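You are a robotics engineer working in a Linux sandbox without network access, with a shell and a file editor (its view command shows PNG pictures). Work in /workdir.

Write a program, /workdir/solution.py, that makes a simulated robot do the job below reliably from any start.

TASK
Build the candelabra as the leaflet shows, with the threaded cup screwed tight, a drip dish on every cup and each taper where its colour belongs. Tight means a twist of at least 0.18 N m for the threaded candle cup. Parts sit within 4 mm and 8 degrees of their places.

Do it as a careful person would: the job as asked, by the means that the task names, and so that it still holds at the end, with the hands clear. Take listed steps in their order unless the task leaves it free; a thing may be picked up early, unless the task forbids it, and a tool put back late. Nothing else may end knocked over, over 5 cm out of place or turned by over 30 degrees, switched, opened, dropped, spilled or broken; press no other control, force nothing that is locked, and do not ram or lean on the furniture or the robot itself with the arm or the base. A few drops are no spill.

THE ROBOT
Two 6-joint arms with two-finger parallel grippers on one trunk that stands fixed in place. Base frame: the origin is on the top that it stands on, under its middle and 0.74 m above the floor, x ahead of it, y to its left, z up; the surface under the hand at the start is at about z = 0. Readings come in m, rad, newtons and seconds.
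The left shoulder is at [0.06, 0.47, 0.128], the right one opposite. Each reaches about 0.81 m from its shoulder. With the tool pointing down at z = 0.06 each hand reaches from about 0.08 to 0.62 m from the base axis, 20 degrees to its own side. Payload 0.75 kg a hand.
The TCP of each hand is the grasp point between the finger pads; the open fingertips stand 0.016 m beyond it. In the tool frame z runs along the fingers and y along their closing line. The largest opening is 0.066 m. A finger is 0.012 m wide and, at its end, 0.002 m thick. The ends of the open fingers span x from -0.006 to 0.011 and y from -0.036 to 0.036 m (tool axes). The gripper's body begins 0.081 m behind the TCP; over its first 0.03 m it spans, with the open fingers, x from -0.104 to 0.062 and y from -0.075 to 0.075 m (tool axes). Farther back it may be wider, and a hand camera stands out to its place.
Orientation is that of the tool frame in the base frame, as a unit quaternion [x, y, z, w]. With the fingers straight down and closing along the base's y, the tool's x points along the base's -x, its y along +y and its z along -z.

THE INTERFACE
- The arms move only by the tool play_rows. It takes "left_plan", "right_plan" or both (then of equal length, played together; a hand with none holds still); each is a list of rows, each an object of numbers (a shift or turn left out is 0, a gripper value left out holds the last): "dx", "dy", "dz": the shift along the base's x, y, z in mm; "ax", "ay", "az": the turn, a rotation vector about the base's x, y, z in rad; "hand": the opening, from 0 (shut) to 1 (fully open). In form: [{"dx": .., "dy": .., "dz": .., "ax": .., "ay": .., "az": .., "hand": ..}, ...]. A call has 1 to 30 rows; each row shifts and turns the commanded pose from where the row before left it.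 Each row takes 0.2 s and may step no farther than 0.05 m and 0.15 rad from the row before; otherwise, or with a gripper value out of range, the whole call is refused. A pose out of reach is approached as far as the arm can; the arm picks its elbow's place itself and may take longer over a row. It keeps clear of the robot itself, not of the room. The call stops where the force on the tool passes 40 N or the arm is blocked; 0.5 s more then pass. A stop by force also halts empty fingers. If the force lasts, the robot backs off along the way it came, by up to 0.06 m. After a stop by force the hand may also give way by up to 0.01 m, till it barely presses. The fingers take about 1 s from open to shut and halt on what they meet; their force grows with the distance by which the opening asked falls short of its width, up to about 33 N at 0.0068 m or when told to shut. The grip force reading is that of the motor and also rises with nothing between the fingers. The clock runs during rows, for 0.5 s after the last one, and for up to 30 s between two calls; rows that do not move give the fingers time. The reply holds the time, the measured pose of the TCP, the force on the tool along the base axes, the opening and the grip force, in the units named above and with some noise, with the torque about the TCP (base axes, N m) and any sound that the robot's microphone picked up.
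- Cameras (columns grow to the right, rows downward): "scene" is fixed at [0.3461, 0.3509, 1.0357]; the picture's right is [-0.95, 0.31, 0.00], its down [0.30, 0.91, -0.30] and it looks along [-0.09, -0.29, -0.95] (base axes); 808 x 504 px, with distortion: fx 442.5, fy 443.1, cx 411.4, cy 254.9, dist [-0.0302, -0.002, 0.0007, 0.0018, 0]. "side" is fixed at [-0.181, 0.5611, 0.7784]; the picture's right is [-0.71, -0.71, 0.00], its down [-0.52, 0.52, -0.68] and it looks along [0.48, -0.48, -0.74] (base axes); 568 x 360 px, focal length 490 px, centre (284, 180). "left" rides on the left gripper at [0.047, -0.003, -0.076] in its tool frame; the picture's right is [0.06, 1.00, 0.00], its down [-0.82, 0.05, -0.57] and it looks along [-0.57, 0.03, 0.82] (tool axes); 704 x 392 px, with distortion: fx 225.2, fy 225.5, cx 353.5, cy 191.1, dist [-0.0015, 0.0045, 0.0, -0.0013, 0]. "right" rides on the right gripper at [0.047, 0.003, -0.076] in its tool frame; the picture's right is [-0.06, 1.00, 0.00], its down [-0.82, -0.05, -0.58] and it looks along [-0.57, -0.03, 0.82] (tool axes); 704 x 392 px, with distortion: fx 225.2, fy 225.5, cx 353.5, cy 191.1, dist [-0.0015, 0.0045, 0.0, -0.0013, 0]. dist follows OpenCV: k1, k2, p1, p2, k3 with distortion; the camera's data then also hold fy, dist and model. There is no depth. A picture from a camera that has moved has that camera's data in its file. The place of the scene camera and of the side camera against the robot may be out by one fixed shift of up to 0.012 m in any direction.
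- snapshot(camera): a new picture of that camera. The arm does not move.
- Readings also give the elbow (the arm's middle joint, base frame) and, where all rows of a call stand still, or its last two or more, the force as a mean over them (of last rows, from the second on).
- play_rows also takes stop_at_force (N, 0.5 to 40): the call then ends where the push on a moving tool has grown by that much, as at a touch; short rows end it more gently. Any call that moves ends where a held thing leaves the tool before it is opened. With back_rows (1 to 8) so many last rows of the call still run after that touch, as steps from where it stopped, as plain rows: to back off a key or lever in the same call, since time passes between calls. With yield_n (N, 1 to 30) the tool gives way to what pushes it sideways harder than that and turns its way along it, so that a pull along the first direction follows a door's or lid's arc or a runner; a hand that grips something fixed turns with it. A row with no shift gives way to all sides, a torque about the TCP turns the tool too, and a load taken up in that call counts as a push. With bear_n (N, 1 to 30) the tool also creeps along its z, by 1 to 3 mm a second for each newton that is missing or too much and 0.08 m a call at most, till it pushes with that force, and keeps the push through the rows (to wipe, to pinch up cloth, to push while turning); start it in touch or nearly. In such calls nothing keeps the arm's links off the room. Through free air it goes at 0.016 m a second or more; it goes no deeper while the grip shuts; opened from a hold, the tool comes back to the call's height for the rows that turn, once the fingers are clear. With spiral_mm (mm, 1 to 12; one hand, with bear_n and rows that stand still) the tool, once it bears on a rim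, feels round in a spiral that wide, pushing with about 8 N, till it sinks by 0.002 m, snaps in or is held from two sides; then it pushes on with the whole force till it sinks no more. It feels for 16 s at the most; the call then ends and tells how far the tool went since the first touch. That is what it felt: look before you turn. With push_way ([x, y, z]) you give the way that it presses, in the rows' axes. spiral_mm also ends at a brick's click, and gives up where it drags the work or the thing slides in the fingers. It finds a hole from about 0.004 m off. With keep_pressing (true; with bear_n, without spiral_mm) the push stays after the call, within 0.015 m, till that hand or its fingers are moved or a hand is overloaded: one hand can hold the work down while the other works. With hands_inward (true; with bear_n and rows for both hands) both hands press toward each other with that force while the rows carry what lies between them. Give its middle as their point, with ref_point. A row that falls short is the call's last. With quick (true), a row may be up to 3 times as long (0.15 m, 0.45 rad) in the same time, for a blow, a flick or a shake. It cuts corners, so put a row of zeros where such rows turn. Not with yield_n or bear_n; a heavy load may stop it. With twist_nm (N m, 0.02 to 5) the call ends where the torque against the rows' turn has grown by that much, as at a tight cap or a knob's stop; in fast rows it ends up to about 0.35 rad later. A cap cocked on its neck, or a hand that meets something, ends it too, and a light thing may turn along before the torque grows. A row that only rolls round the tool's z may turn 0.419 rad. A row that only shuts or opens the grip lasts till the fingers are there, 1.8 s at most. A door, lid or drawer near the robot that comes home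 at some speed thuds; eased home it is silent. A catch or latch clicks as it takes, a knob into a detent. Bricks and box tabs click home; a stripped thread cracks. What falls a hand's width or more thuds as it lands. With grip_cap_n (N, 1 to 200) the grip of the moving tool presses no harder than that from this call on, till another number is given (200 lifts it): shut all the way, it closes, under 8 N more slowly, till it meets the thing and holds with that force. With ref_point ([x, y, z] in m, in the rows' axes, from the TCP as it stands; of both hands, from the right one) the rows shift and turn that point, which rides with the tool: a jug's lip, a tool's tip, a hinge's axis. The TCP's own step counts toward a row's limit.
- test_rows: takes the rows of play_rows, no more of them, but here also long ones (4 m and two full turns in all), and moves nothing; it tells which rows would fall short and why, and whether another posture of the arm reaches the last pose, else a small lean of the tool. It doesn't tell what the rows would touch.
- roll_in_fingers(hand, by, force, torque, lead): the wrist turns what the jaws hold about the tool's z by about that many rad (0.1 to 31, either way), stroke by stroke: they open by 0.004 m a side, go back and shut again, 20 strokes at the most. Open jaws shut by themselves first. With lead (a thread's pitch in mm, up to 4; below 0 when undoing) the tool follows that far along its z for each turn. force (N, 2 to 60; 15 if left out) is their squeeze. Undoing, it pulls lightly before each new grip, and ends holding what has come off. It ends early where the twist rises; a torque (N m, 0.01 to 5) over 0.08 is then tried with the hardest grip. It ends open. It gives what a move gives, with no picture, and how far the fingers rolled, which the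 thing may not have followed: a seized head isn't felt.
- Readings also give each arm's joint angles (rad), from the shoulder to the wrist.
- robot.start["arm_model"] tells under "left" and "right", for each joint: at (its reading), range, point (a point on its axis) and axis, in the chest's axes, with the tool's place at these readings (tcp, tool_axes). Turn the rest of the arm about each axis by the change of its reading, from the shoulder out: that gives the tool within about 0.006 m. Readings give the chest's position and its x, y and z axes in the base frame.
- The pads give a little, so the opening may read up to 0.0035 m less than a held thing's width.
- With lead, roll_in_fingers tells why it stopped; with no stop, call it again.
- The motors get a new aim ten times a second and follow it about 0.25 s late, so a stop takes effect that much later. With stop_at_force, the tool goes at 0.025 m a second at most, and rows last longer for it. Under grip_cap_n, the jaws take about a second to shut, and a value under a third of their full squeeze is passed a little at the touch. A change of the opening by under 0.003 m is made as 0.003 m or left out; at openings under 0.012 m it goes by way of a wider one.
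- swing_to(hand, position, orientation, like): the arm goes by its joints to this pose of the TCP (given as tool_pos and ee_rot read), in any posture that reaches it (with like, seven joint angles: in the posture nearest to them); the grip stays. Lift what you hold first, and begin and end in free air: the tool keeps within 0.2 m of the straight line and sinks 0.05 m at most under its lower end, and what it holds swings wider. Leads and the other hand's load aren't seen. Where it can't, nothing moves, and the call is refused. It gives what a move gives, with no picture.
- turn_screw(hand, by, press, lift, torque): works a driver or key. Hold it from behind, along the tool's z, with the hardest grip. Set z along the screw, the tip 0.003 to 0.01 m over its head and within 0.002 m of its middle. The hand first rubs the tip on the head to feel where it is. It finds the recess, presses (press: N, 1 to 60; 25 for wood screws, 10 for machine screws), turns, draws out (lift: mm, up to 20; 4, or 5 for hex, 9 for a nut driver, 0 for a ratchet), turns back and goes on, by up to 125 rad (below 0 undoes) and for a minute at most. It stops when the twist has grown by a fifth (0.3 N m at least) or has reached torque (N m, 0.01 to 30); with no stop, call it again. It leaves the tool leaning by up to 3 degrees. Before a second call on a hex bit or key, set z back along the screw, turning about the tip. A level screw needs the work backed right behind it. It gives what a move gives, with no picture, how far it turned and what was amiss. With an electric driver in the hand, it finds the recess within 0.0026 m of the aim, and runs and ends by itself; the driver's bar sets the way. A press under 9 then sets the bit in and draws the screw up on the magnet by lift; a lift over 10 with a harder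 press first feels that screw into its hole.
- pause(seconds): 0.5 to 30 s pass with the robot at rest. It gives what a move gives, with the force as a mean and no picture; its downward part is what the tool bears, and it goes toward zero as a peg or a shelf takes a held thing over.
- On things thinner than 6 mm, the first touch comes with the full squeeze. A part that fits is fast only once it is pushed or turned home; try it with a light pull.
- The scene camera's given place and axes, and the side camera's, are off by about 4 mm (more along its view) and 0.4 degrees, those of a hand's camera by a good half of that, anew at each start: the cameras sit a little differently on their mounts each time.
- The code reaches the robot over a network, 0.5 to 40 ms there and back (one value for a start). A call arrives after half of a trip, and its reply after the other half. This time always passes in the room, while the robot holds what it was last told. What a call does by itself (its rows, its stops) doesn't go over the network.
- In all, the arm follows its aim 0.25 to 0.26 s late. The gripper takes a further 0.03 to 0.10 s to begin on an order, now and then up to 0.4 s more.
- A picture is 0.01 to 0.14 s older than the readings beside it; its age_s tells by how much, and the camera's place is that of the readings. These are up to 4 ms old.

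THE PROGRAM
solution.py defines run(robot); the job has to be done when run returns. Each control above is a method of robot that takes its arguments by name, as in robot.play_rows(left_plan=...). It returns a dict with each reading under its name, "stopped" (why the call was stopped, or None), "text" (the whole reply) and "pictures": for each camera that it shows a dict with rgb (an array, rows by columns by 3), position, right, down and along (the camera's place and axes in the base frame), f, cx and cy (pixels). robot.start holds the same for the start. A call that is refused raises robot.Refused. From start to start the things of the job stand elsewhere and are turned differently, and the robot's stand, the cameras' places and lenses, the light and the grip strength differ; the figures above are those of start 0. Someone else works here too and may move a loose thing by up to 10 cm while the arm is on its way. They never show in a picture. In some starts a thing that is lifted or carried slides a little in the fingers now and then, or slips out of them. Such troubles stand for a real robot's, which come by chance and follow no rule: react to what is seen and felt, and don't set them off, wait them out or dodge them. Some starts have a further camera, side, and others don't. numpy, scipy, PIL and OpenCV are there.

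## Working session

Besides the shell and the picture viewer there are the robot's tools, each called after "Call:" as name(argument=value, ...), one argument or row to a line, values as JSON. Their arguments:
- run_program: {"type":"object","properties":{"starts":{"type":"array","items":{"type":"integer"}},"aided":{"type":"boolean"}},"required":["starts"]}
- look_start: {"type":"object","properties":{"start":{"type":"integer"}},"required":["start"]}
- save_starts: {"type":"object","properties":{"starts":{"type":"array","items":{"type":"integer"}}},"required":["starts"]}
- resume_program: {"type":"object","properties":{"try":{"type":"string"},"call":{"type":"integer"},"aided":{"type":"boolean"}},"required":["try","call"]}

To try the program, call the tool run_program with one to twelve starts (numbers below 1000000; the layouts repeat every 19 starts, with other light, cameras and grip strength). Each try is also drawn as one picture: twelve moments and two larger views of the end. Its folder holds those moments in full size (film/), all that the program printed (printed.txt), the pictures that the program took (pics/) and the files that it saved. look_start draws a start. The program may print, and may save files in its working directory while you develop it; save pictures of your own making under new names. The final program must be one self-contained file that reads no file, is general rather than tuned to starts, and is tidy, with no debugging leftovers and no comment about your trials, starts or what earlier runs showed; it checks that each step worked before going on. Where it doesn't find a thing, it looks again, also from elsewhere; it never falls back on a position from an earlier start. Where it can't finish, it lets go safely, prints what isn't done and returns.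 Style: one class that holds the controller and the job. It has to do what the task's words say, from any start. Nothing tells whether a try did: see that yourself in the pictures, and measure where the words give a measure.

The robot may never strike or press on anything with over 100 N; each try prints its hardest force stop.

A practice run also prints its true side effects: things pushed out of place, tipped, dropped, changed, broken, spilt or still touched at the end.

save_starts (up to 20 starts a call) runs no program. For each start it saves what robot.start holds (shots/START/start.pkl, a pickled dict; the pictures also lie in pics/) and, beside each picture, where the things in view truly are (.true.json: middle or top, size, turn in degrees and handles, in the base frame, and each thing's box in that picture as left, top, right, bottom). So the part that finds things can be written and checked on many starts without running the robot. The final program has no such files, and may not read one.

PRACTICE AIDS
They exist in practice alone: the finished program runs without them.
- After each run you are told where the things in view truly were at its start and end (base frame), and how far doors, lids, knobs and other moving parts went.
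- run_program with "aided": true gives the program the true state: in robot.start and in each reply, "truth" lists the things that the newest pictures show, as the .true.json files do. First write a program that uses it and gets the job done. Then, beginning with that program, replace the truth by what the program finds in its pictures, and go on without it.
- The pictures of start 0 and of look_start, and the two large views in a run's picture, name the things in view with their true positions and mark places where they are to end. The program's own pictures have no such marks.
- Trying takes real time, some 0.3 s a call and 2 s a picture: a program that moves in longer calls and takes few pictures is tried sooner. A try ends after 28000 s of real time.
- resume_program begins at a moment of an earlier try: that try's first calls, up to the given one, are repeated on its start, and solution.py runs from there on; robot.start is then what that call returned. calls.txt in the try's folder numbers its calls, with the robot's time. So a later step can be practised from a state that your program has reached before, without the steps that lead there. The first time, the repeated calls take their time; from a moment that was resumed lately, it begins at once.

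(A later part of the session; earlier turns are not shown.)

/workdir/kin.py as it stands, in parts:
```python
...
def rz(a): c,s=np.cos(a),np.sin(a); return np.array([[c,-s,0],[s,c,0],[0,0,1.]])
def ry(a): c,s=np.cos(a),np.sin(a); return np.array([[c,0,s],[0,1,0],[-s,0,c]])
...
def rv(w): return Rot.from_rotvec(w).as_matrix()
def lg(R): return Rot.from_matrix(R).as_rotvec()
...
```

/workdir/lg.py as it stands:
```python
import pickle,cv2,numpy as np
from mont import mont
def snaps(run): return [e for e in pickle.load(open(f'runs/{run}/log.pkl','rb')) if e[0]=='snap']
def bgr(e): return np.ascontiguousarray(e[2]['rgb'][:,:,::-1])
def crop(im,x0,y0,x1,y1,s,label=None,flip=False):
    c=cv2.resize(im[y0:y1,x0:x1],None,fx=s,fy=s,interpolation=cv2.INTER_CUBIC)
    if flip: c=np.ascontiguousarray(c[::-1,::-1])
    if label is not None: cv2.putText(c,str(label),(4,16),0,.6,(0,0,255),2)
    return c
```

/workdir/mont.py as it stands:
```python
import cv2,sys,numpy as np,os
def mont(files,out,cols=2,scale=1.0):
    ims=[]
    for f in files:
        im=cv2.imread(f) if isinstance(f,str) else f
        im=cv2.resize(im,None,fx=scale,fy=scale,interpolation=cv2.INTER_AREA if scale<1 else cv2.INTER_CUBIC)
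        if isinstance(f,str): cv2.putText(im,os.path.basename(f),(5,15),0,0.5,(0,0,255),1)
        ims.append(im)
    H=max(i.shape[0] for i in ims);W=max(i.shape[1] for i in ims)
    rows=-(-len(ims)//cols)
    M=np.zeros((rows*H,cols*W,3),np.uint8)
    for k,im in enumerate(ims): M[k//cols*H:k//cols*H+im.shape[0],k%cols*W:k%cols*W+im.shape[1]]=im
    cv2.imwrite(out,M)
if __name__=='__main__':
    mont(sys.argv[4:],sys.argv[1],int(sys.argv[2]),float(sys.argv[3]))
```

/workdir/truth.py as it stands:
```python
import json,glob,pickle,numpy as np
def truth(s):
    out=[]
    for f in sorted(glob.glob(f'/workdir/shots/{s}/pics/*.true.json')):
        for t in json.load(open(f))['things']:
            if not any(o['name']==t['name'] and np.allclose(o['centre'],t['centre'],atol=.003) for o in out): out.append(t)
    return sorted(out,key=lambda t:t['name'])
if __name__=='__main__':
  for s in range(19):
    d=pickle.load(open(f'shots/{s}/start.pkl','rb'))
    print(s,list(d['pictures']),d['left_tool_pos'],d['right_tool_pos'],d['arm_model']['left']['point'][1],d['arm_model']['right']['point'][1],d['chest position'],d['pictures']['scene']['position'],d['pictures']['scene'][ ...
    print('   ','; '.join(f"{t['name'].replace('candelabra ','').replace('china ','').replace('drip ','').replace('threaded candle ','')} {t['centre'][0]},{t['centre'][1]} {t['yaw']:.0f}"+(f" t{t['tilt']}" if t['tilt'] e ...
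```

View /workdir/v/a.png

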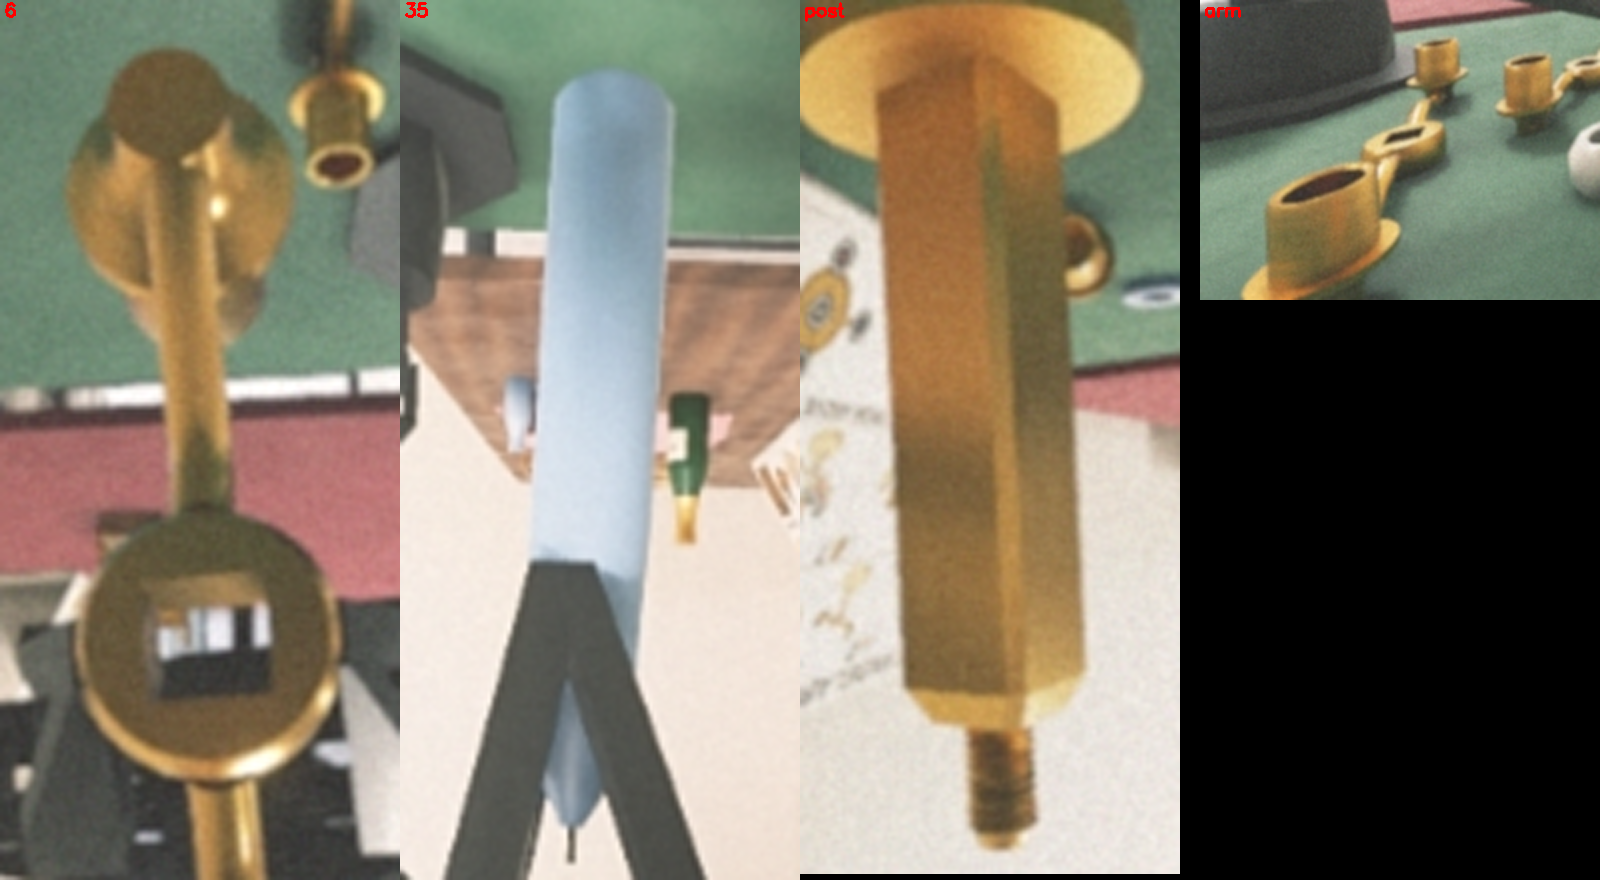

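View /workdir/v/b.png

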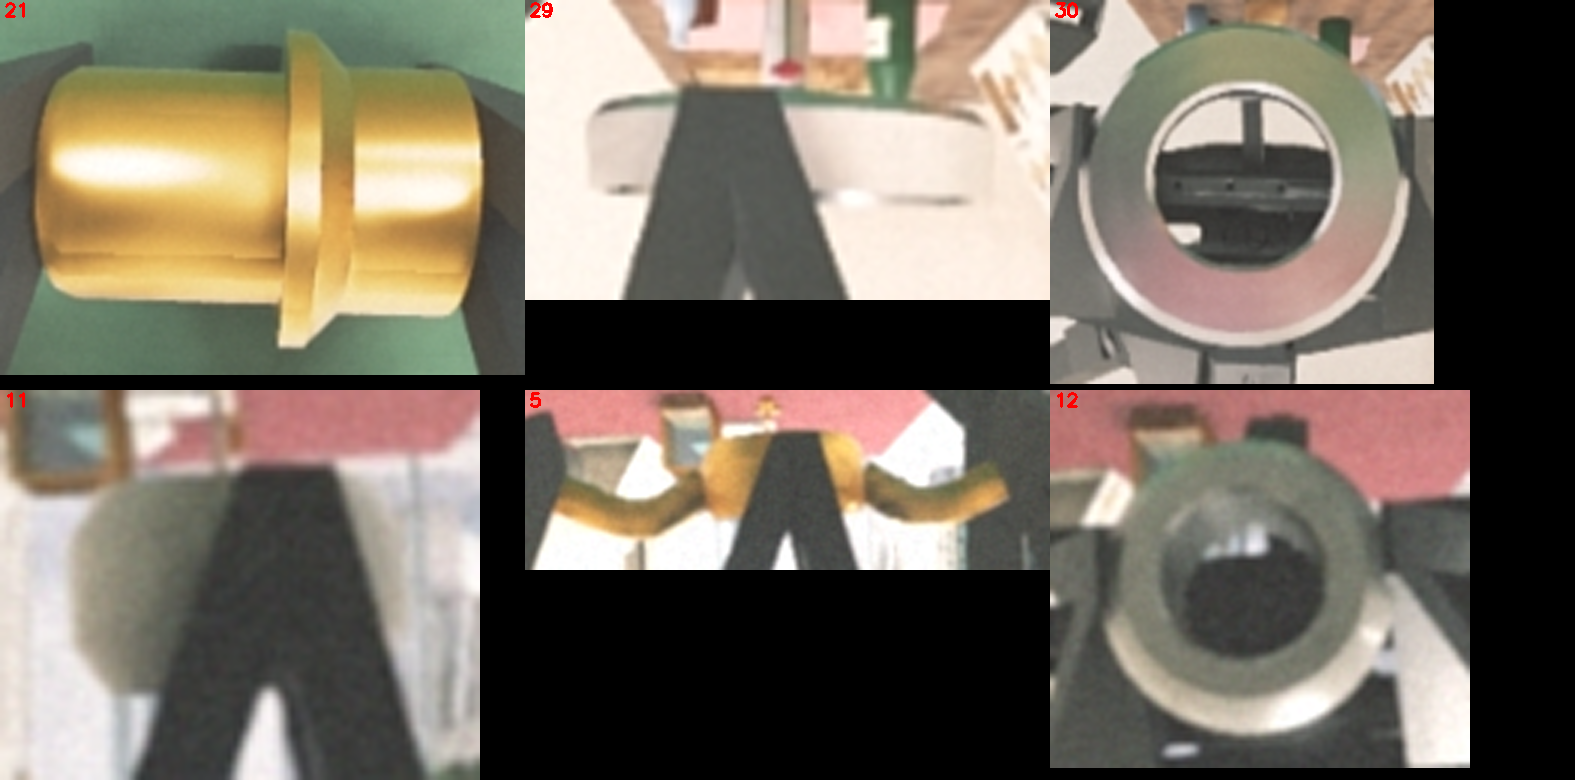

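```bash
cd /workdir && cat > vis.py <<'E'
import numpy as np, cv2
from kin import *
class Cam:
    def __init__(s,pic):
        s.f=np.array([pic['f'],pic.get('fy',pic['f'])]);s.c=np.array([pic['cx'],pic['cy']]);s.k=np.array(pic.get('dist',[0]*5),float)
        R=np.array([pic['right'],pic['down'],pic['along']],float).T;U,_,Vt=np.linalg.svd(R);s.R=U@Vt;s.p=np.array(pic['position'],float)
        s.rgb=pic['rgb'];s.H,s.W=s.rgb.shape[:2];s.off=0.5
        s.img=cv2.GaussianBlur(s.rgb.astype(np.float32),(0,0),.7)
    def px(s,X):
        z=np.maximum(X[...,2],1e-4);x=X[...,0]/z;y=X[...,1]/z;r2=np.minimum(x*x+y*y,4);k=s.k
        g=1+r2*(k[0]+r2*(k[1]+r2*k[4]))
        return np.stack([x*g+2*k[2]*x*y+k[3]*(r2+2*x*x),y*g+k[2]*(r2+2*y*y)+2*k[3]*x*y],-1)*s.f+s.c-s.off
    def ray(s,uv):
        K=np.array([[s.f[0],0,s.c[0]-s.off],[0,s.f[1],s.c[1]-s.off],[0,0,1]])
        x=cv2.undistortPoints(np.array(uv,float).reshape(-1,1,2),K,s.k).reshape(-1,2)
        return np.c_[x,np.ones(len(x))]
def circ(r,z,n=40):
    a=np.arange(n)*2*np.pi/n;return np.c_[r*np.cos(a),r*np.sin(a),np.full(n,z)]
def lathe(prof,n=40): return np.array([circ(r,z,n) for r,z in prof])
def sq(h,z,n=40):
    c=circ(1,z,n);c[:,:2]*=h/np.abs(c[:,:2]).max(1,keepdims=True);return c
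def octa(h,c,z):
    b=h-c;return np.array([[h,-b,z],[h,b,z],[b,h,z],[-b,h,z],[-h,b,z],[-h,-b,z],[-b,-h,z],[b,-h,z]])
def rod(path,r,n=12):
    P=np.array([[x,0,z] for x,z in path],float);T=np.gradient(P,axis=0);T/=np.linalg.norm(T,axis=1,keepdims=True)
    a=np.arange(n)*2*np.pi/n;N=np.cross(T,[0,1,0])
    return P[:,None]+r*(np.cos(a)[None,:,None]*np.array([0,1,0])+np.sin(a)[None,:,None]*N[:,None])
class Mesh:
    def __init__(s,lofts,crease=28):
        V=[];Q=[];o=0
        for L in lofts:
            K,N=L.shape[:2];i=o+np.arange(K*N).reshape(K,N);j=np.roll(i,-1,1)
            Q.append(np.stack([i[:-1],j[:-1],j[1:],i[1:]],-1).reshape(-1,4));V.append(L.reshape(-1,3));o+=K*N
        s.V=np.vstack(V)/1000;s.Q=np.vstack(Q);q=s.V[s.Q]
        n=np.cross(q[:,2]-q[:,0],q[:,3]-q[:,1]);s.N=n/np.maximum(np.linalg.norm(n,axis=1,keepdims=True),1e-15);s.C=q.mean(1)
        a=s.Q.ravel();b=np.roll(s.Q,-1,1).ravel();f=np.repeat(np.arange(len(s.Q)),4)
        _,uid=np.unique(np.round(s.V*1e6),axis=0,return_inverse=True);uid=uid.ravel()
        key=np.minimum(uid[a],uid[b])*len(s.V)+np.maximum(uid[a],uid[b]);o=np.argsort(key,kind='stable');m=np.nonzero((key[o][1:]==key[o][:-1])&(uid[a]!=uid[b])[o][1:])[0]
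        s.E=np.c_[a[o[m]],b[o[m]]];s.F=np.c_[f[o[m]],f[o[m+1]]]
        s.sharp=(s.N[s.F[:,0]]*s.N[s.F[:,1]]).sum(1)<np.cos(np.radians(crease))
    def contour(s,cam,R,t,step=2.5):
        eye=-R.T@t;front=((eye-s.C)*s.N).sum(1)>0;f=front[s.F]
        sil=f[:,0]!=f[:,1];m=sil|(f[:,0]&s.sharp)
        X=s.V@R.T+t;m&=(X[s.E,2]>.01).all(1);E=s.E[m];sil=sil[m]
        uv=cam.px(X);L=np.minimum(np.linalg.norm(uv[E[:,1]]-uv[E[:,0]],axis=1),400);c=np.cumsum(L)
        if not len(c): return E,np.zeros(0),sil
        at=np.arange(step/2,c[-1],step);i=np.searchsorted(c,at);u=1-(c[i]-at)/L[i]
        return E[i],u,sil[i]
    def hides(s,R,t,X,margin=.0012):
        P=(X-t)@R;eye=-R.T@t;d=((s.C-eye)*s.N).sum(1);front=d<0
        out=np.zeros(len(X),bool)
        q=(s.V@R.T+t)[s.Q[front]];ok=(q[:,:,2]>.005).all(1);q=q[ok]
        if not len(q) or not len(X): return out
        uv=q[:,:,:2]/q[:,:,2:];x=X[:,:2]/X[:,2:];lo=uv.min(1);hi=uv.max(1)
        c=np.nonzero(((x>lo.min(0))&(x<hi.max(0))).all(1))[0]
        i,k=np.nonzero((x[c,None,0]>=lo[:,0])&(x[c,None,0]<=hi[:,0])&(x[c,None,1]>=lo[:,1])&(x[c,None,1]<=hi[:,1]));i=c[i]
        e=np.roll(uv,-1,1)[k]-uv[k];w=x[i,None]-uv[k];inside=(e[...,0]*w[...,1]-e[...,1]*w[...,0]<=1e-12).all(1)
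        ray=P[i]-eye;n=s.N[front][ok][k];lam=d[front][ok][k]/np.minimum((ray*n).sum(1),-1e-12)
        out[i[inside&((1-lam)*np.linalg.norm(ray,axis=1)>margin)]]=True
        return out
def profiles(cam,uv,n,L,ds=.5):
    s=np.arange(-L-1,L+1.01,ds);tg=n[:,::-1]*[1,-1];acc=0
    for o in(-1,0,1):
        p=(uv+o*tg)[:,None]+s[None,:,None]*n[:,None]
        acc=acc+cv2.remap(cam.img,p[...,0].astype(np.float32),p[...,1].astype(np.float32),cv2.INTER_LINEAR,borderMode=cv2.BORDER_REPLICATE)/3
    return s,acc
def edges(cam,uv,n,L):
    s,P=profiles(cam,uv,n,L);g=np.linalg.norm(P[:,2:]-P[:,:-2],axis=2);s=s[1:-1]
    pk=(g[:,1:-1]>=g[:,:-2])&(g[:,1:-1]>g[:,2:])
    sc=pk*np.minimum(g[:,1:-1],40)*np.exp(-.5*(s[1:-1]/(L*.6))**2);k=sc.argmax(1)+1;i=np.arange(len(k))
    a,b,c=g[i,k-1],g[i,k],g[i,k+1]
    return s[k]+.25*(a-c)/np.minimum(a-2*b+c,-1e-6),np.where(sc.max(1)>0,b,0)
E
cat > models.py <<'E'
from vis import *
D0=dict(fr=66,fh=5,fr2=57,fh2=12,fnr=11,fnz=40,fkr=17,fkz=60,fn2r=11,fn2z=76,ffr=18,ffz0=82,ffz=88,ph=7.3,pc=1.3,pz0=156,ph1=5.3,pz1=160,sr=3,
 hr=18,hrt=16.5,hz=18,hs=8,cr=13,cri=10.6,cfr=19,cfz=21,cfz0=19,csr=9,csz=10,rr=4,rz0=9,rx1=34,rz1=15,rz2=5,
 br=19,bt=15,bi=10.8,cor=21.5,coi=10.8,coz=10,dr=26.8,dz=11,dz0=2,dr0=24,di=14.3,diz=3,dri=24.5,drf=21,
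 tbr=14,tz0=13,tz1=16.5,tz2=19.5,tcr=13,tr=9.5,trt=8.5,tzs=106,tre=2,tze=120)
def lofts(name,d):
    g=type('o',(),d)
    if name=='foot':
        return [lathe([(0,0),(g.fr,0),(g.fr,g.fh),(g.fr2,g.fh2),(g.fnr,g.fnz),(g.fnr,g.fnz+6),(g.fkr,g.fkz),(g.fn2r,g.fn2z),(g.ffr,g.ffz0),(g.ffr,g.ffz),(0,g.ffz)],48),
          np.array([octa(g.ph,g.pc,g.ffz),octa(g.ph,g.pc,g.pz0),octa(g.ph1,g.pc,g.pz1),octa(.01,.001,g.pz1)]),lathe([(g.sr,g.pz1),(g.sr,168.7),(2,170),(0,170)],16)]
    if name in('long','short'):
        L=110 if name=='long' else 80
        hub=np.array([sq(g.hs,g.hz),sq(g.hs,2),sq(g.hs+2,0),circ(g.hrt,0),circ(g.hr,2.5),circ(g.hr,g.hz-2.5),circ(g.hrt,g.hz),sq(g.hs,g.hz)])
        cup=lathe([(0,0),(g.csr,0),(g.csr,g.csz),(g.cfr,g.cfz0),(g.cfr,g.cfz),(g.cr,g.cfz),(g.cr,46),(g.cri,46),(g.cri,22),(0,22)],32)
        r=rod([(17,g.rz0),(17+(L-17)*.2,g.rz1),(17+(L-17)*.45,(g.rz1+g.rz2)/2),(17+(L-17)*.7,g.rz2),(L-8,g.rz2)],g.rr)
        return [hub,cup+[L,0,0],cup-[L,0,0],r,r*[-1,-1,1]]
    if name=='bead': return [lathe([(g.bi,24),(g.bi,0),(g.bt,0),(g.br-1,6),(g.br,12),(g.br-1,18),(g.bt,24),(g.bi,24)])]
    if name=='collar': return [lathe([(g.coi,g.coz),(g.coi,0),(g.cor,0),(g.cor,g.coz),(g.coi,g.coz)])]
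    if name=='dish': return [lathe([(g.di,g.diz),(g.di,0),(g.dr0,0),(g.dr,g.dz0),(g.dr,g.dz),(g.dri,g.dz),(g.drf,g.diz),(g.di,g.diz)])]
    if name=='cup': return [lathe([(0,10),(3.5,10),(3.5,0),(g.tbr,0),(g.tbr,g.tz0),(19,g.tz1),(19,g.tz2),(g.tcr,g.tz2),(g.tcr,46),(g.cri,46),(g.cri,22),(0,22)])]
    if name=='taper': return [lathe([(0,0),(g.tr,0),(g.trt,g.tzs),(g.tre,g.tze),(0,g.tze)],24)]
KIND={'candelabra foot':'foot','long candelabra arm':'long','short candelabra arm':'short','china bead':'bead','china collar':'collar','drip dish':'dish','threaded candle cup':'cup','blue taper':'taper','pink taper':'taper','cream taper':'taper'}
def true_pose(t):
    k=KIND[t['name']];c=np.array(t['centre']);R=rz(np.radians(t['yaw']))
    if t['tilt']>45: R=R@ry(np.pi/2)
    return k,R,c-R[:,2]*t['size'][2]/2
def draw(cam,objs,M,Rc,pc,s=2):
    im=cv2.resize(cam.rgb[:,:,::-1],None,fx=s,fy=s,interpolation=cv2.INTER_CUBIC)
    rel=[(M[k],Rc.T@R,Rc.T@(t-pc)) for k,R,t in objs]
    for m,R,t in rel:
        E,u,sil=m.contour(cam,R,t,step=max(1,5/s));X=(m.V[E[:,0]]*(1-u[:,None])+m.V[E[:,1]]*u[:,None])@R.T+t
        ok=np.ones(len(X),bool)
        for m2,R2,t2 in rel: ok&=~m2.hides(R2,t2,X)
        for (x,y),q in zip((cam.px(X[ok])+.5)*s-.5,sil[ok]):
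            if 0<=x<im.shape[1]-1 and 0<=y<im.shape[0]-1: im[int(y+.5):int(y+.5)+1+(s>2),int(x+.5):int(x+.5)+1+(s>2)]=(255,0,255) if q else (255,0,0)
    return im
E
python3 -c "
from models import *
from lg import *
from truth import truth
M={k:Mesh(lofts(k,D0)) for k in set(KIND.values())}
S=snaps('005_start3');objs=[true_pose(t) for t in truth(3)]
L=[]
for i in (0,3,8,25,-8,-3):
    c=Cam(S[i][2]);L.append(draw(c,objs,M,c.R,c.p,1)[:392,:704])
mont(L,'v/a.png',2)
"
```

```text
(no output)
```

View /workdir/v/a.png

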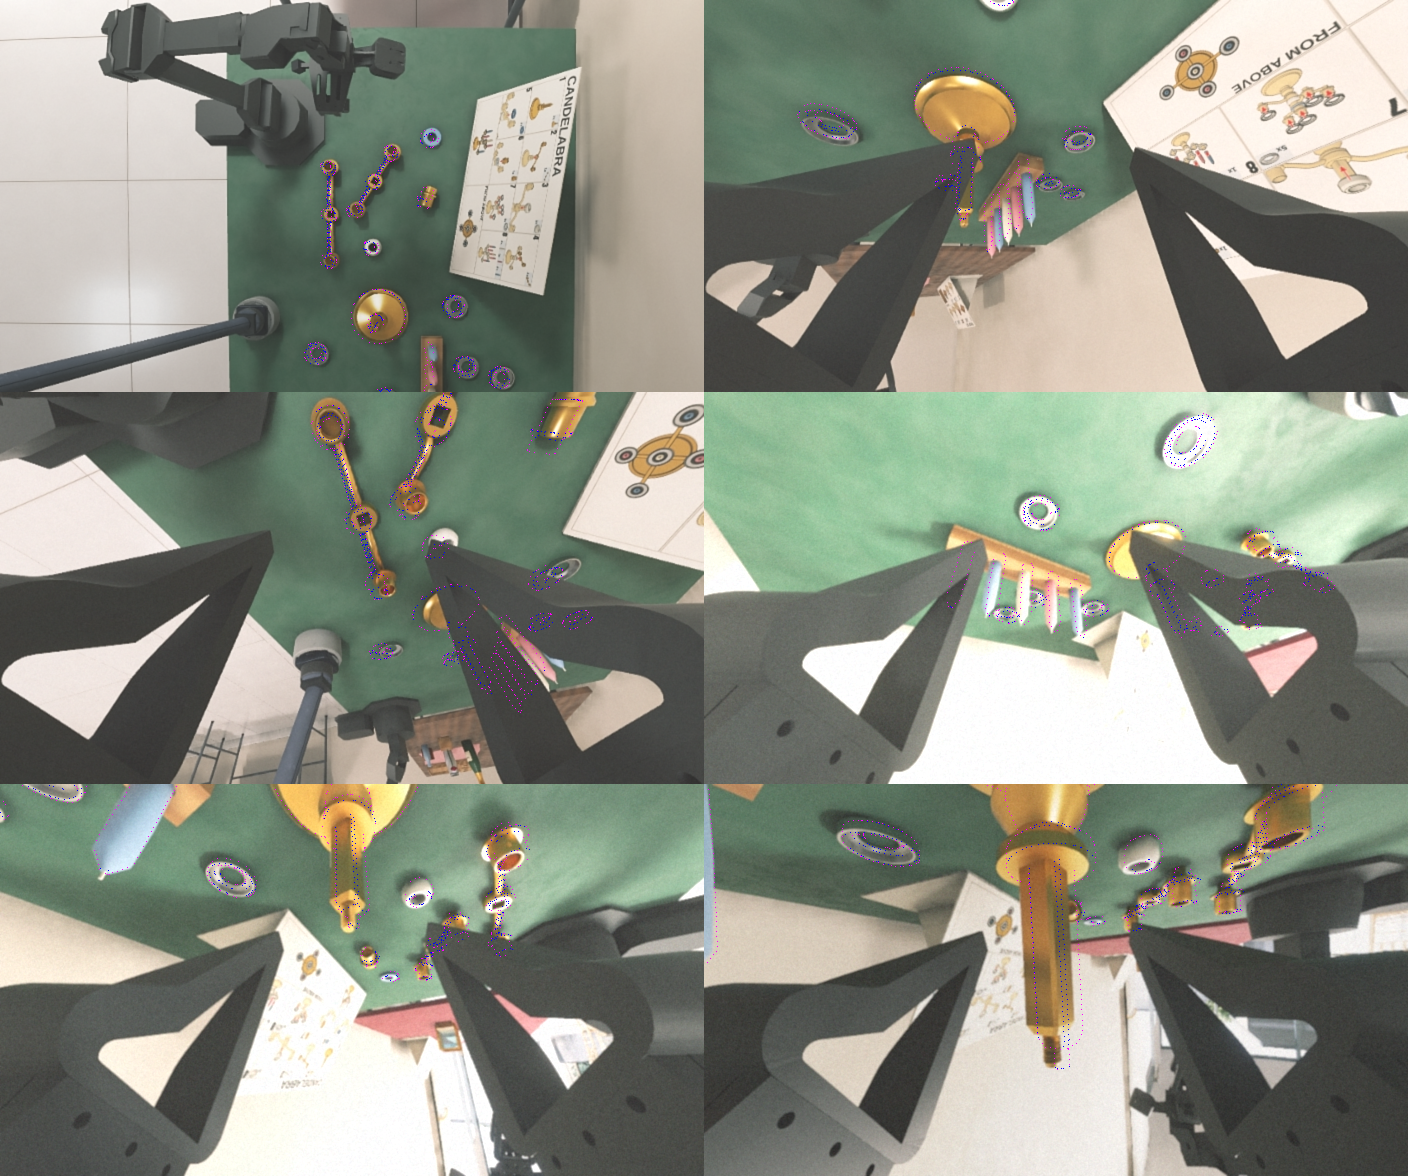

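```bash
cd /workdir && cat > a2.py <<'E'
from models import *
from lg import *
np.set_printoptions(precision=1,suppress=True,linewidth=170,floatmode='fixed')
L=[]
for s in range(8):
    d=pickle.load(open(f'shots/{s}/start.pkl','rb'))
    for h in('left','right'):
        c=Cam(d['pictures'][h]);R=Rot.from_quat(d[h+'_ee_rot']).as_matrix()
        print(s,h,R.T@(c.p-d[h+'_tool_pos'])*1000,np.degrees(lg(R.T@c.R)),c.f,c.c,c.k*1000)
S=snaps('007_start3')
def grid(e,h):
    c=Cam(e[2]);r=e[4];R=Rot.from_quat(r[h+'_ee_rot']).as_matrix();p=np.array(r[h+'_tool_pos']);g=r[h+'_finger_gap']
    im=crop(bgr(e),0,110,704,392,2.2);im=np.clip(im*1.6,0,255).astype(np.uint8)
    for sg in(-1,1):
        for z in range(-64,17,10):
            for x in range(-25,26,5):
                u=(c.px(c.R.T@(R@[x/1000,sg*g/2,z/1000]+p-c.p))+.5-[0,110])*2.2
                cv2.circle(im,(int(u[0]),int(u[1])),2,(0,0,255) if x else (0,255,255),-1)
    return im
mont([grid(S[25],'right'),grid(S[34],'right')],'v/a.png',1)
E
python3 a2.py
```

```text
0 left [ 46.4  -3.5 -76.5] [-28.1 -26.4  83.7] [225.2 225.5] [353.5 191.1] [-1.5  4.5  0.0 -1.3  0.0]
0 right [ 47.4   2.3 -77.1] [-26.9 -28.5  90.2] [225.2 225.5] [353.5 191.1] [-1.5  4.5  0.0 -1.3  0.0]
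1 left [ 47.8  -2.1 -76.3] [-28.1 -26.5  83.6] [225.2 225.5] [353.5 191.1] [-1.5  4.5  0.0 -1.3  0.0]
1 right [ 46.7   3.5 -77.1] [-27.0 -28.6  90.2] [225.2 225.5] [353.5 191.1] [-1.5  4.5  0.0 -1.3  0.0]
2 left [ 47.7  -2.9 -76.1] [-28.1 -26.3  83.6] [225.2 225.5] [353.5 191.1] [-1.5  4.5  0.0 -1.3  0.0]
2 right [ 46.9   3.2 -76.9] [-26.8 -28.4  90.3] [225.2 225.5] [353.5 191.1] [-1.5  4.5  0.0 -1.3  0.0]
3 left [ 47.8  -2.2 -76.3] [-28.0 -26.5  83.7] [225.2 225.5] [353.5 191.1] [-1.5  4.5  0.0 -1.3  0.0]
3 right [ 46.6   3.8 -77.1] [-26.9 -28.6  90.2] [225.2 225.5] [353.5 191.1] [-1.5  4.5  0.0 -1.3  0.0]
4 left [ 46.7  -1.7 -76.0] [-28.0 -26.4  83.6] [225.2 225.5] [353.5 191.1] [-1.5  4.5  0.0 -1.3  0.0]
4 right [ 46.6   2.3 -76.9] [-26.8 -28.6  90.2] [225.2 225.5] [353.5 191.1] [-1.5  4.5  0.0 -1.3  0.0]
5 left [ 46.2  -2.4 -76.8] [-28.1 -26.3  83.7] [225.2 225.5] [353.5 191.1] [-1.5  4.5  0.0 -1.3  0.0]
5 right [ 46.7   1.9 -77.1] [-27.0 -28.5  90.2] [225.2 225.5] [353.5 191.1] [-1.5  4.5  0.0 -1.3  0.0]
6 left [ 46.6  -3.1 -76.4] [-27.9 -26.3  83.6] [225.2 225.5] [353.5 191.1] [-1.5  4.5  0.0 -1.3  0.0]
6 right [ 47.5   2.2 -76.7] [-26.8 -28.5  90.3] [225.2 225.5] [353.5 191.1] [-1.5  4.5  0.0 -1.3  0.0]
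7 left [ 46.4  -2.8 -76.4] [-27.9 -26.4  83.6] [225.2 225.5] [353.5 191.1] [-1.5  4.5  0.0 -1.3  0.0]
7 right [ 46.9   2.3 -76.9] [-26.8 -28.5  90.2] [225.2 225.5] [353.5 191.1] [-1.5  4.5  0.0 -1.3  0.0]
```

View /workdir/v/a.png

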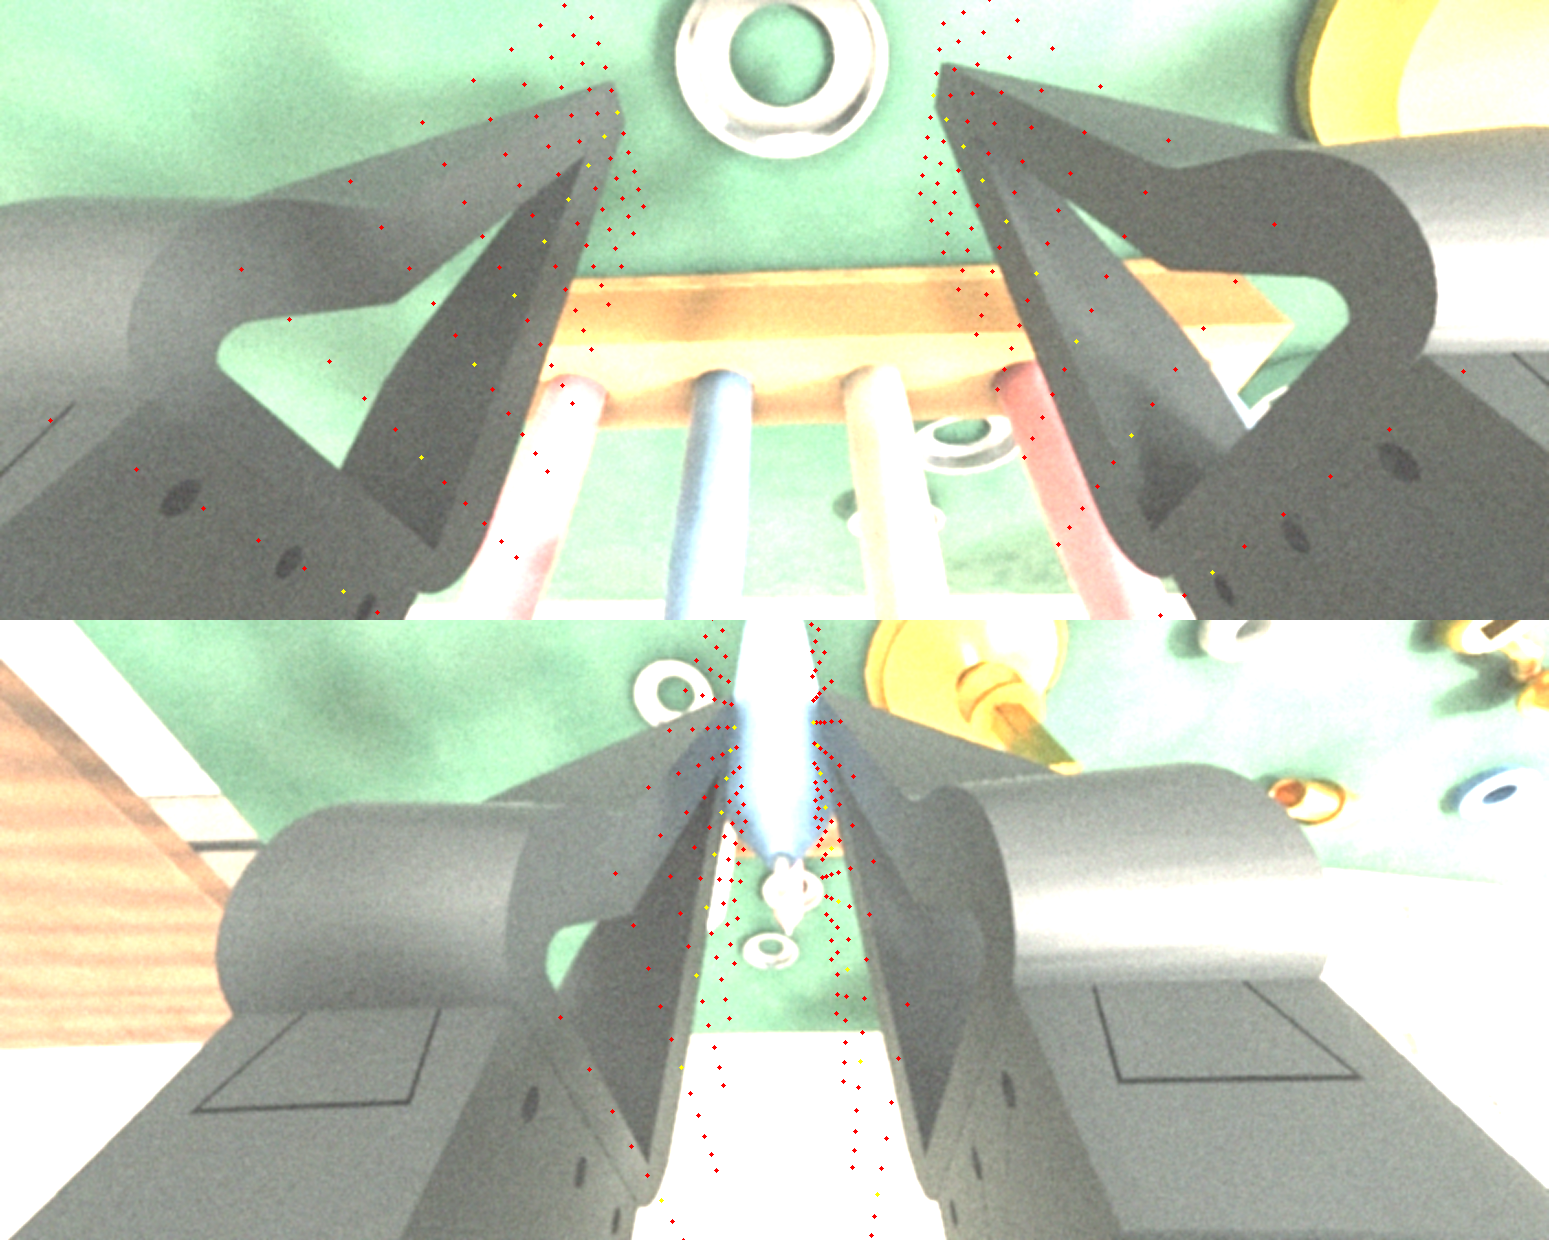

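```bash
cd /workdir && cat >> models.py <<'E'
D0.update(gx0=6,gx1=-6,gt=2,gx2=19,gx3=-19,gt2=20,gz=16)
def rect(x0,x1,y0,y1,z): return np.array([[x1,y0,z],[x1,y1,z],[x0,y1,z],[x0,y0,z]],float)
def finger_lofts(d,sg):
    g=type('o',(),d)
    a=np.array([rect(g.gx3,g.gx2,0,g.gt2,-34),rect(g.gx1,g.gx0,0,g.gt,g.gz),rect(-.01,.01,.99,1.01,g.gz)])
    b=np.array([rect(-.01,.01,9,9.01,-66),rect(-30,22,0,34,-66),rect(-24,33,0,34,-50),rect(-20,31,0,34,-36),rect(-16,21,0,34,-28),rect(-.01,.01,9,9.01,-28)])
    return [a,b] if sg>0 else [(a*[1,-1,1])[:,::-1],(b*[1,-1,1])[:,::-1]]
_l=lofts
def lofts(name,d): return finger_lofts(d,1) if name=='f+' else finger_lofts(d,-1) if name=='f-' else _l(name,d)
E
cat > fing.py <<'E'
from models import *
from lg import *
import json,sys
np.set_printoptions(precision=2,suppress=True,linewidth=170,floatmode='fixed')
views=[]
def add(pic,r,h,key):
    c=Cam(pic);R=Rot.from_quat(r[h+'_ee_rot']).as_matrix();views.append((c,r[h+'_finger_gap'],key))
    mount.setdefault(key,[R.T@c.R,R.T@(c.p-r[h+'_tool_pos'])]);given.setdefault(key,[m.copy() for m in mount[key]])
mount={};given={}
for s in range(19):
    d=pickle.load(open(f'shots/{s}/start.pkl','rb'))
    for h in('left','right'): add(d['pictures'][h],d,h,(s,h))
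for e in snaps('007_start3'):
    if e[1]!='scene': add(e[2],e[4],e[1],(3,e[1]))
D=dict(D0);names=['gx0','gx1','gt','gx2','gx3','gt2'];keys=list(mount)
for it,L in enumerate([12,12,12,8,8,5,4,3,2,2]):
    M={k:Mesh(lofts(k,D)) for k in('f+','f-')};dM={n:{k:Mesh(lofts(k,{**D,n:D[n]+.1})).V for k in M} for n in names}
    n=len(names)+6*len(keys);H=np.zeros((n,n));g=np.zeros(n);res=[]
    for c,gap,key in views:
        Rc,pc=mount[key];o=len(names)+6*keys.index(key)
        for k,sg in(('f+',1),('f-',-1)):
            m=M[k];t0=np.array([0,sg*gap/2,0]);R=Rc.T;t=Rc.T@(t0-pc)
            E,u,sil=m.contour(c,R,t,2);P=lambda V:V[E[:,0]]*(1-u[:,None])+V[E[:,1]]*u[:,None]
            Xo=P(m.V);ok=sil&(Xo[:,2]>-.022)&~m.hides(R,t,Xo@R.T+t);E=E[ok];u=u[ok];Xo=Xo[ok]
            X=Xo@R.T+t;uv=c.px(X);T=c.px(X+(m.V[E[:,1]]-m.V[E[:,0]])@R.T*1e-3)-uv;nn=T[:,::-1]*[1,-1];nn/=np.linalg.norm(nn,axis=1,keepdims=True)
            r,st=edges(c,uv,nn,L);w=(st>6)/(1+(r/(L*.25))**2)**2*.2
            G=np.stack([((c.px(X+e*1e-5)-uv)*nn).sum(1)*1e5 for e in np.eye(3)],1)
            J=np.zeros((len(r),n))
            for i,nm in enumerate(names): J[:,i]=(G*((P(dM[nm][k])-Xo)@R.T)).sum(1)/.1
            J[:,o:o+3]=-G@R;J[:,o+3:o+6]=-np.cross(Xo+t0-pc,G@R)
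            H+=J.T@(J*w[:,None])/.09;g+=J.T@(w*r)/.09;res+=list(r[st>6])
    for j,key in enumerate(keys):
        o=len(names)+6*j;W=np.r_[[1/.003**2]*3,[1/.003**2]*3];e=np.r_[given[key][1]-mount[key][1],lg(given[key][0]@mount[key][0].T)]
        H[o:o+6,o:o+6]+=np.diag(W);g[o:o+6]+=W*e
    H[:6,:6]+=np.eye(6)*.1
    dx=np.linalg.solve(H,g)
    for i,nm in enumerate(names): D[nm]+=dx[i]
    for j,key in enumerate(keys):
        o=len(names)+6*j;mount[key]=[rv(dx[o+3:o+6])@mount[key][0],mount[key][1]+dx[o:o+3]]
    print(it,np.median(np.abs(res)),{n:round(D[n],2) for n in names})
for key in keys[:20]: print(key,(mount[key][1]-given[key][1])*1000,np.degrees(lg(mount[key][0]@given[key][0].T)),mount[key][1]*1000)
L=[]
for i in(0,6,7,-3):
    c,gap,key=views[i];L.append(draw(c,[('f+',np.eye(3),np.array([0,gap/2,0])),('f-',np.eye(3),np.array([0,-gap/2,0]))],M,*mount[key],s=1))
mont(L,'v/a.png',2)
E
python3 fing.py
```

```text
0 4.887060768902302 {'gx0': np.float64(6.99), 'gx1': np.float64(-4.3), 'gt': np.float64(2.56), 'gx2': np.float64(19.38), 'gx3': np.float64(-17.93), 'gt2': np.float64(19.87)}
1 2.7281163185834885 {'gx0': np.float64(7.43), 'gx1': np.float64(-3.06), 'gt': np.float64(2.61), 'gx2': np.float64(18.27), 'gx3': np.float64(-15.73), 'gt2': np.float64(23.1)}
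2 1.4469726607203484 {'gx0': np.float64(7.37), 'gx1': np.float64(-2.59), 'gt': np.float64(2.36), 'gx2': np.float64(18.9), 'gx3': np.float64(-13.45), 'gt2': np.float64(19.39)}Traceback (most recent call last):
  File "/workdir/fing.py", line 26, in <module>
    r,st=edges(c,uv,nn,L);w=(st>6)/(1+(r/(L*.25))**2)**2*.2
         ~~~~~^^^^^^^^^^^
  File "/workdir/vis.py", line 68, in edges
    s,P=profiles(cam,uv,n,L);g=np.linalg.norm(P[:,2:]-P[:,:-2],axis=2);s=s[1:-1]
        ~~~~~~~~^^^^^^^^^^^^
  File "/workdir/vis.py", line 65, in profiles
    acc=acc+cv2.remap(cam.img,p[...,0].astype(np.float32),p[...,1].astype(np.float32),cv2.INTER_LINEAR,borderMode=cv2.BORDER_REPLICATE)/3
            ~~~~~~~~~^^^^^^^^^^^^^^^^^^^^^^^^^^^^^^^^^^^^^^^^^^^^^^^^^^^^^^^^^^^^^^^^^^^^^^^^^^^^^^^^^^^^^^^^^^^^^^^^^^^^^^^^^^^^^^^^^^
cv2.error: OpenCV(4.12.0) /io/opencv/modules/imgproc/src/imgwarp.cpp:1703: error: (-215:Assertion failed) !_map1.empty() in function 'remap'
```

View /workdir/v/a.png

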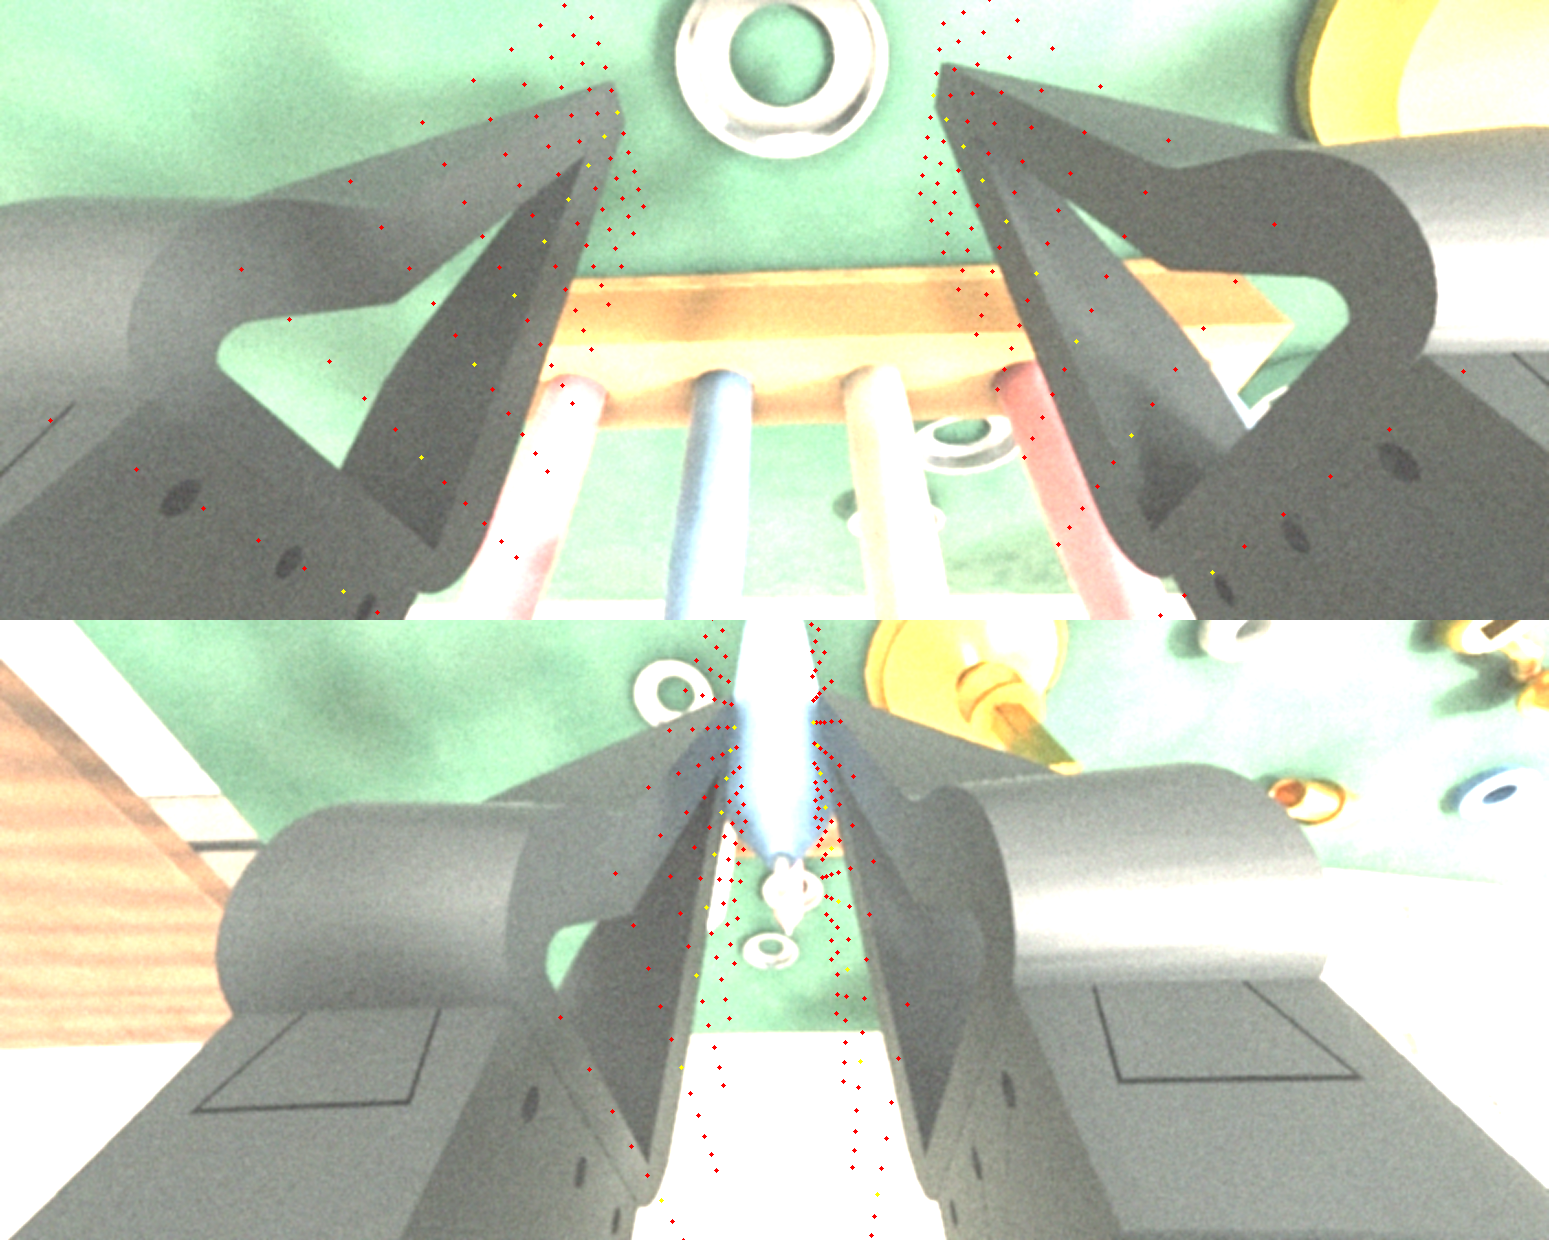

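```bash
cd /workdir && sed -i 's/enumerate(\[12,12,12,8,8,5,4,3,2,2\])/enumerate(eval(sys.argv[1]))/' fing.py && sed -i 's/^for key in keys\[:20\]/for key in keys[:int(sys.argv[2])]/; s/{n:round(D\[n\],2) for n in names}/[float(round(D[n],2)) for n in names]/; s/^L=\[\]/L=[];M={k:Mesh(lofts(k,D)) for k in("f+","f-")}/; s/s=1))/s=1)[110:])/' fing.py && python3 fing.py "[]" 0
```

```text
(no output)
```

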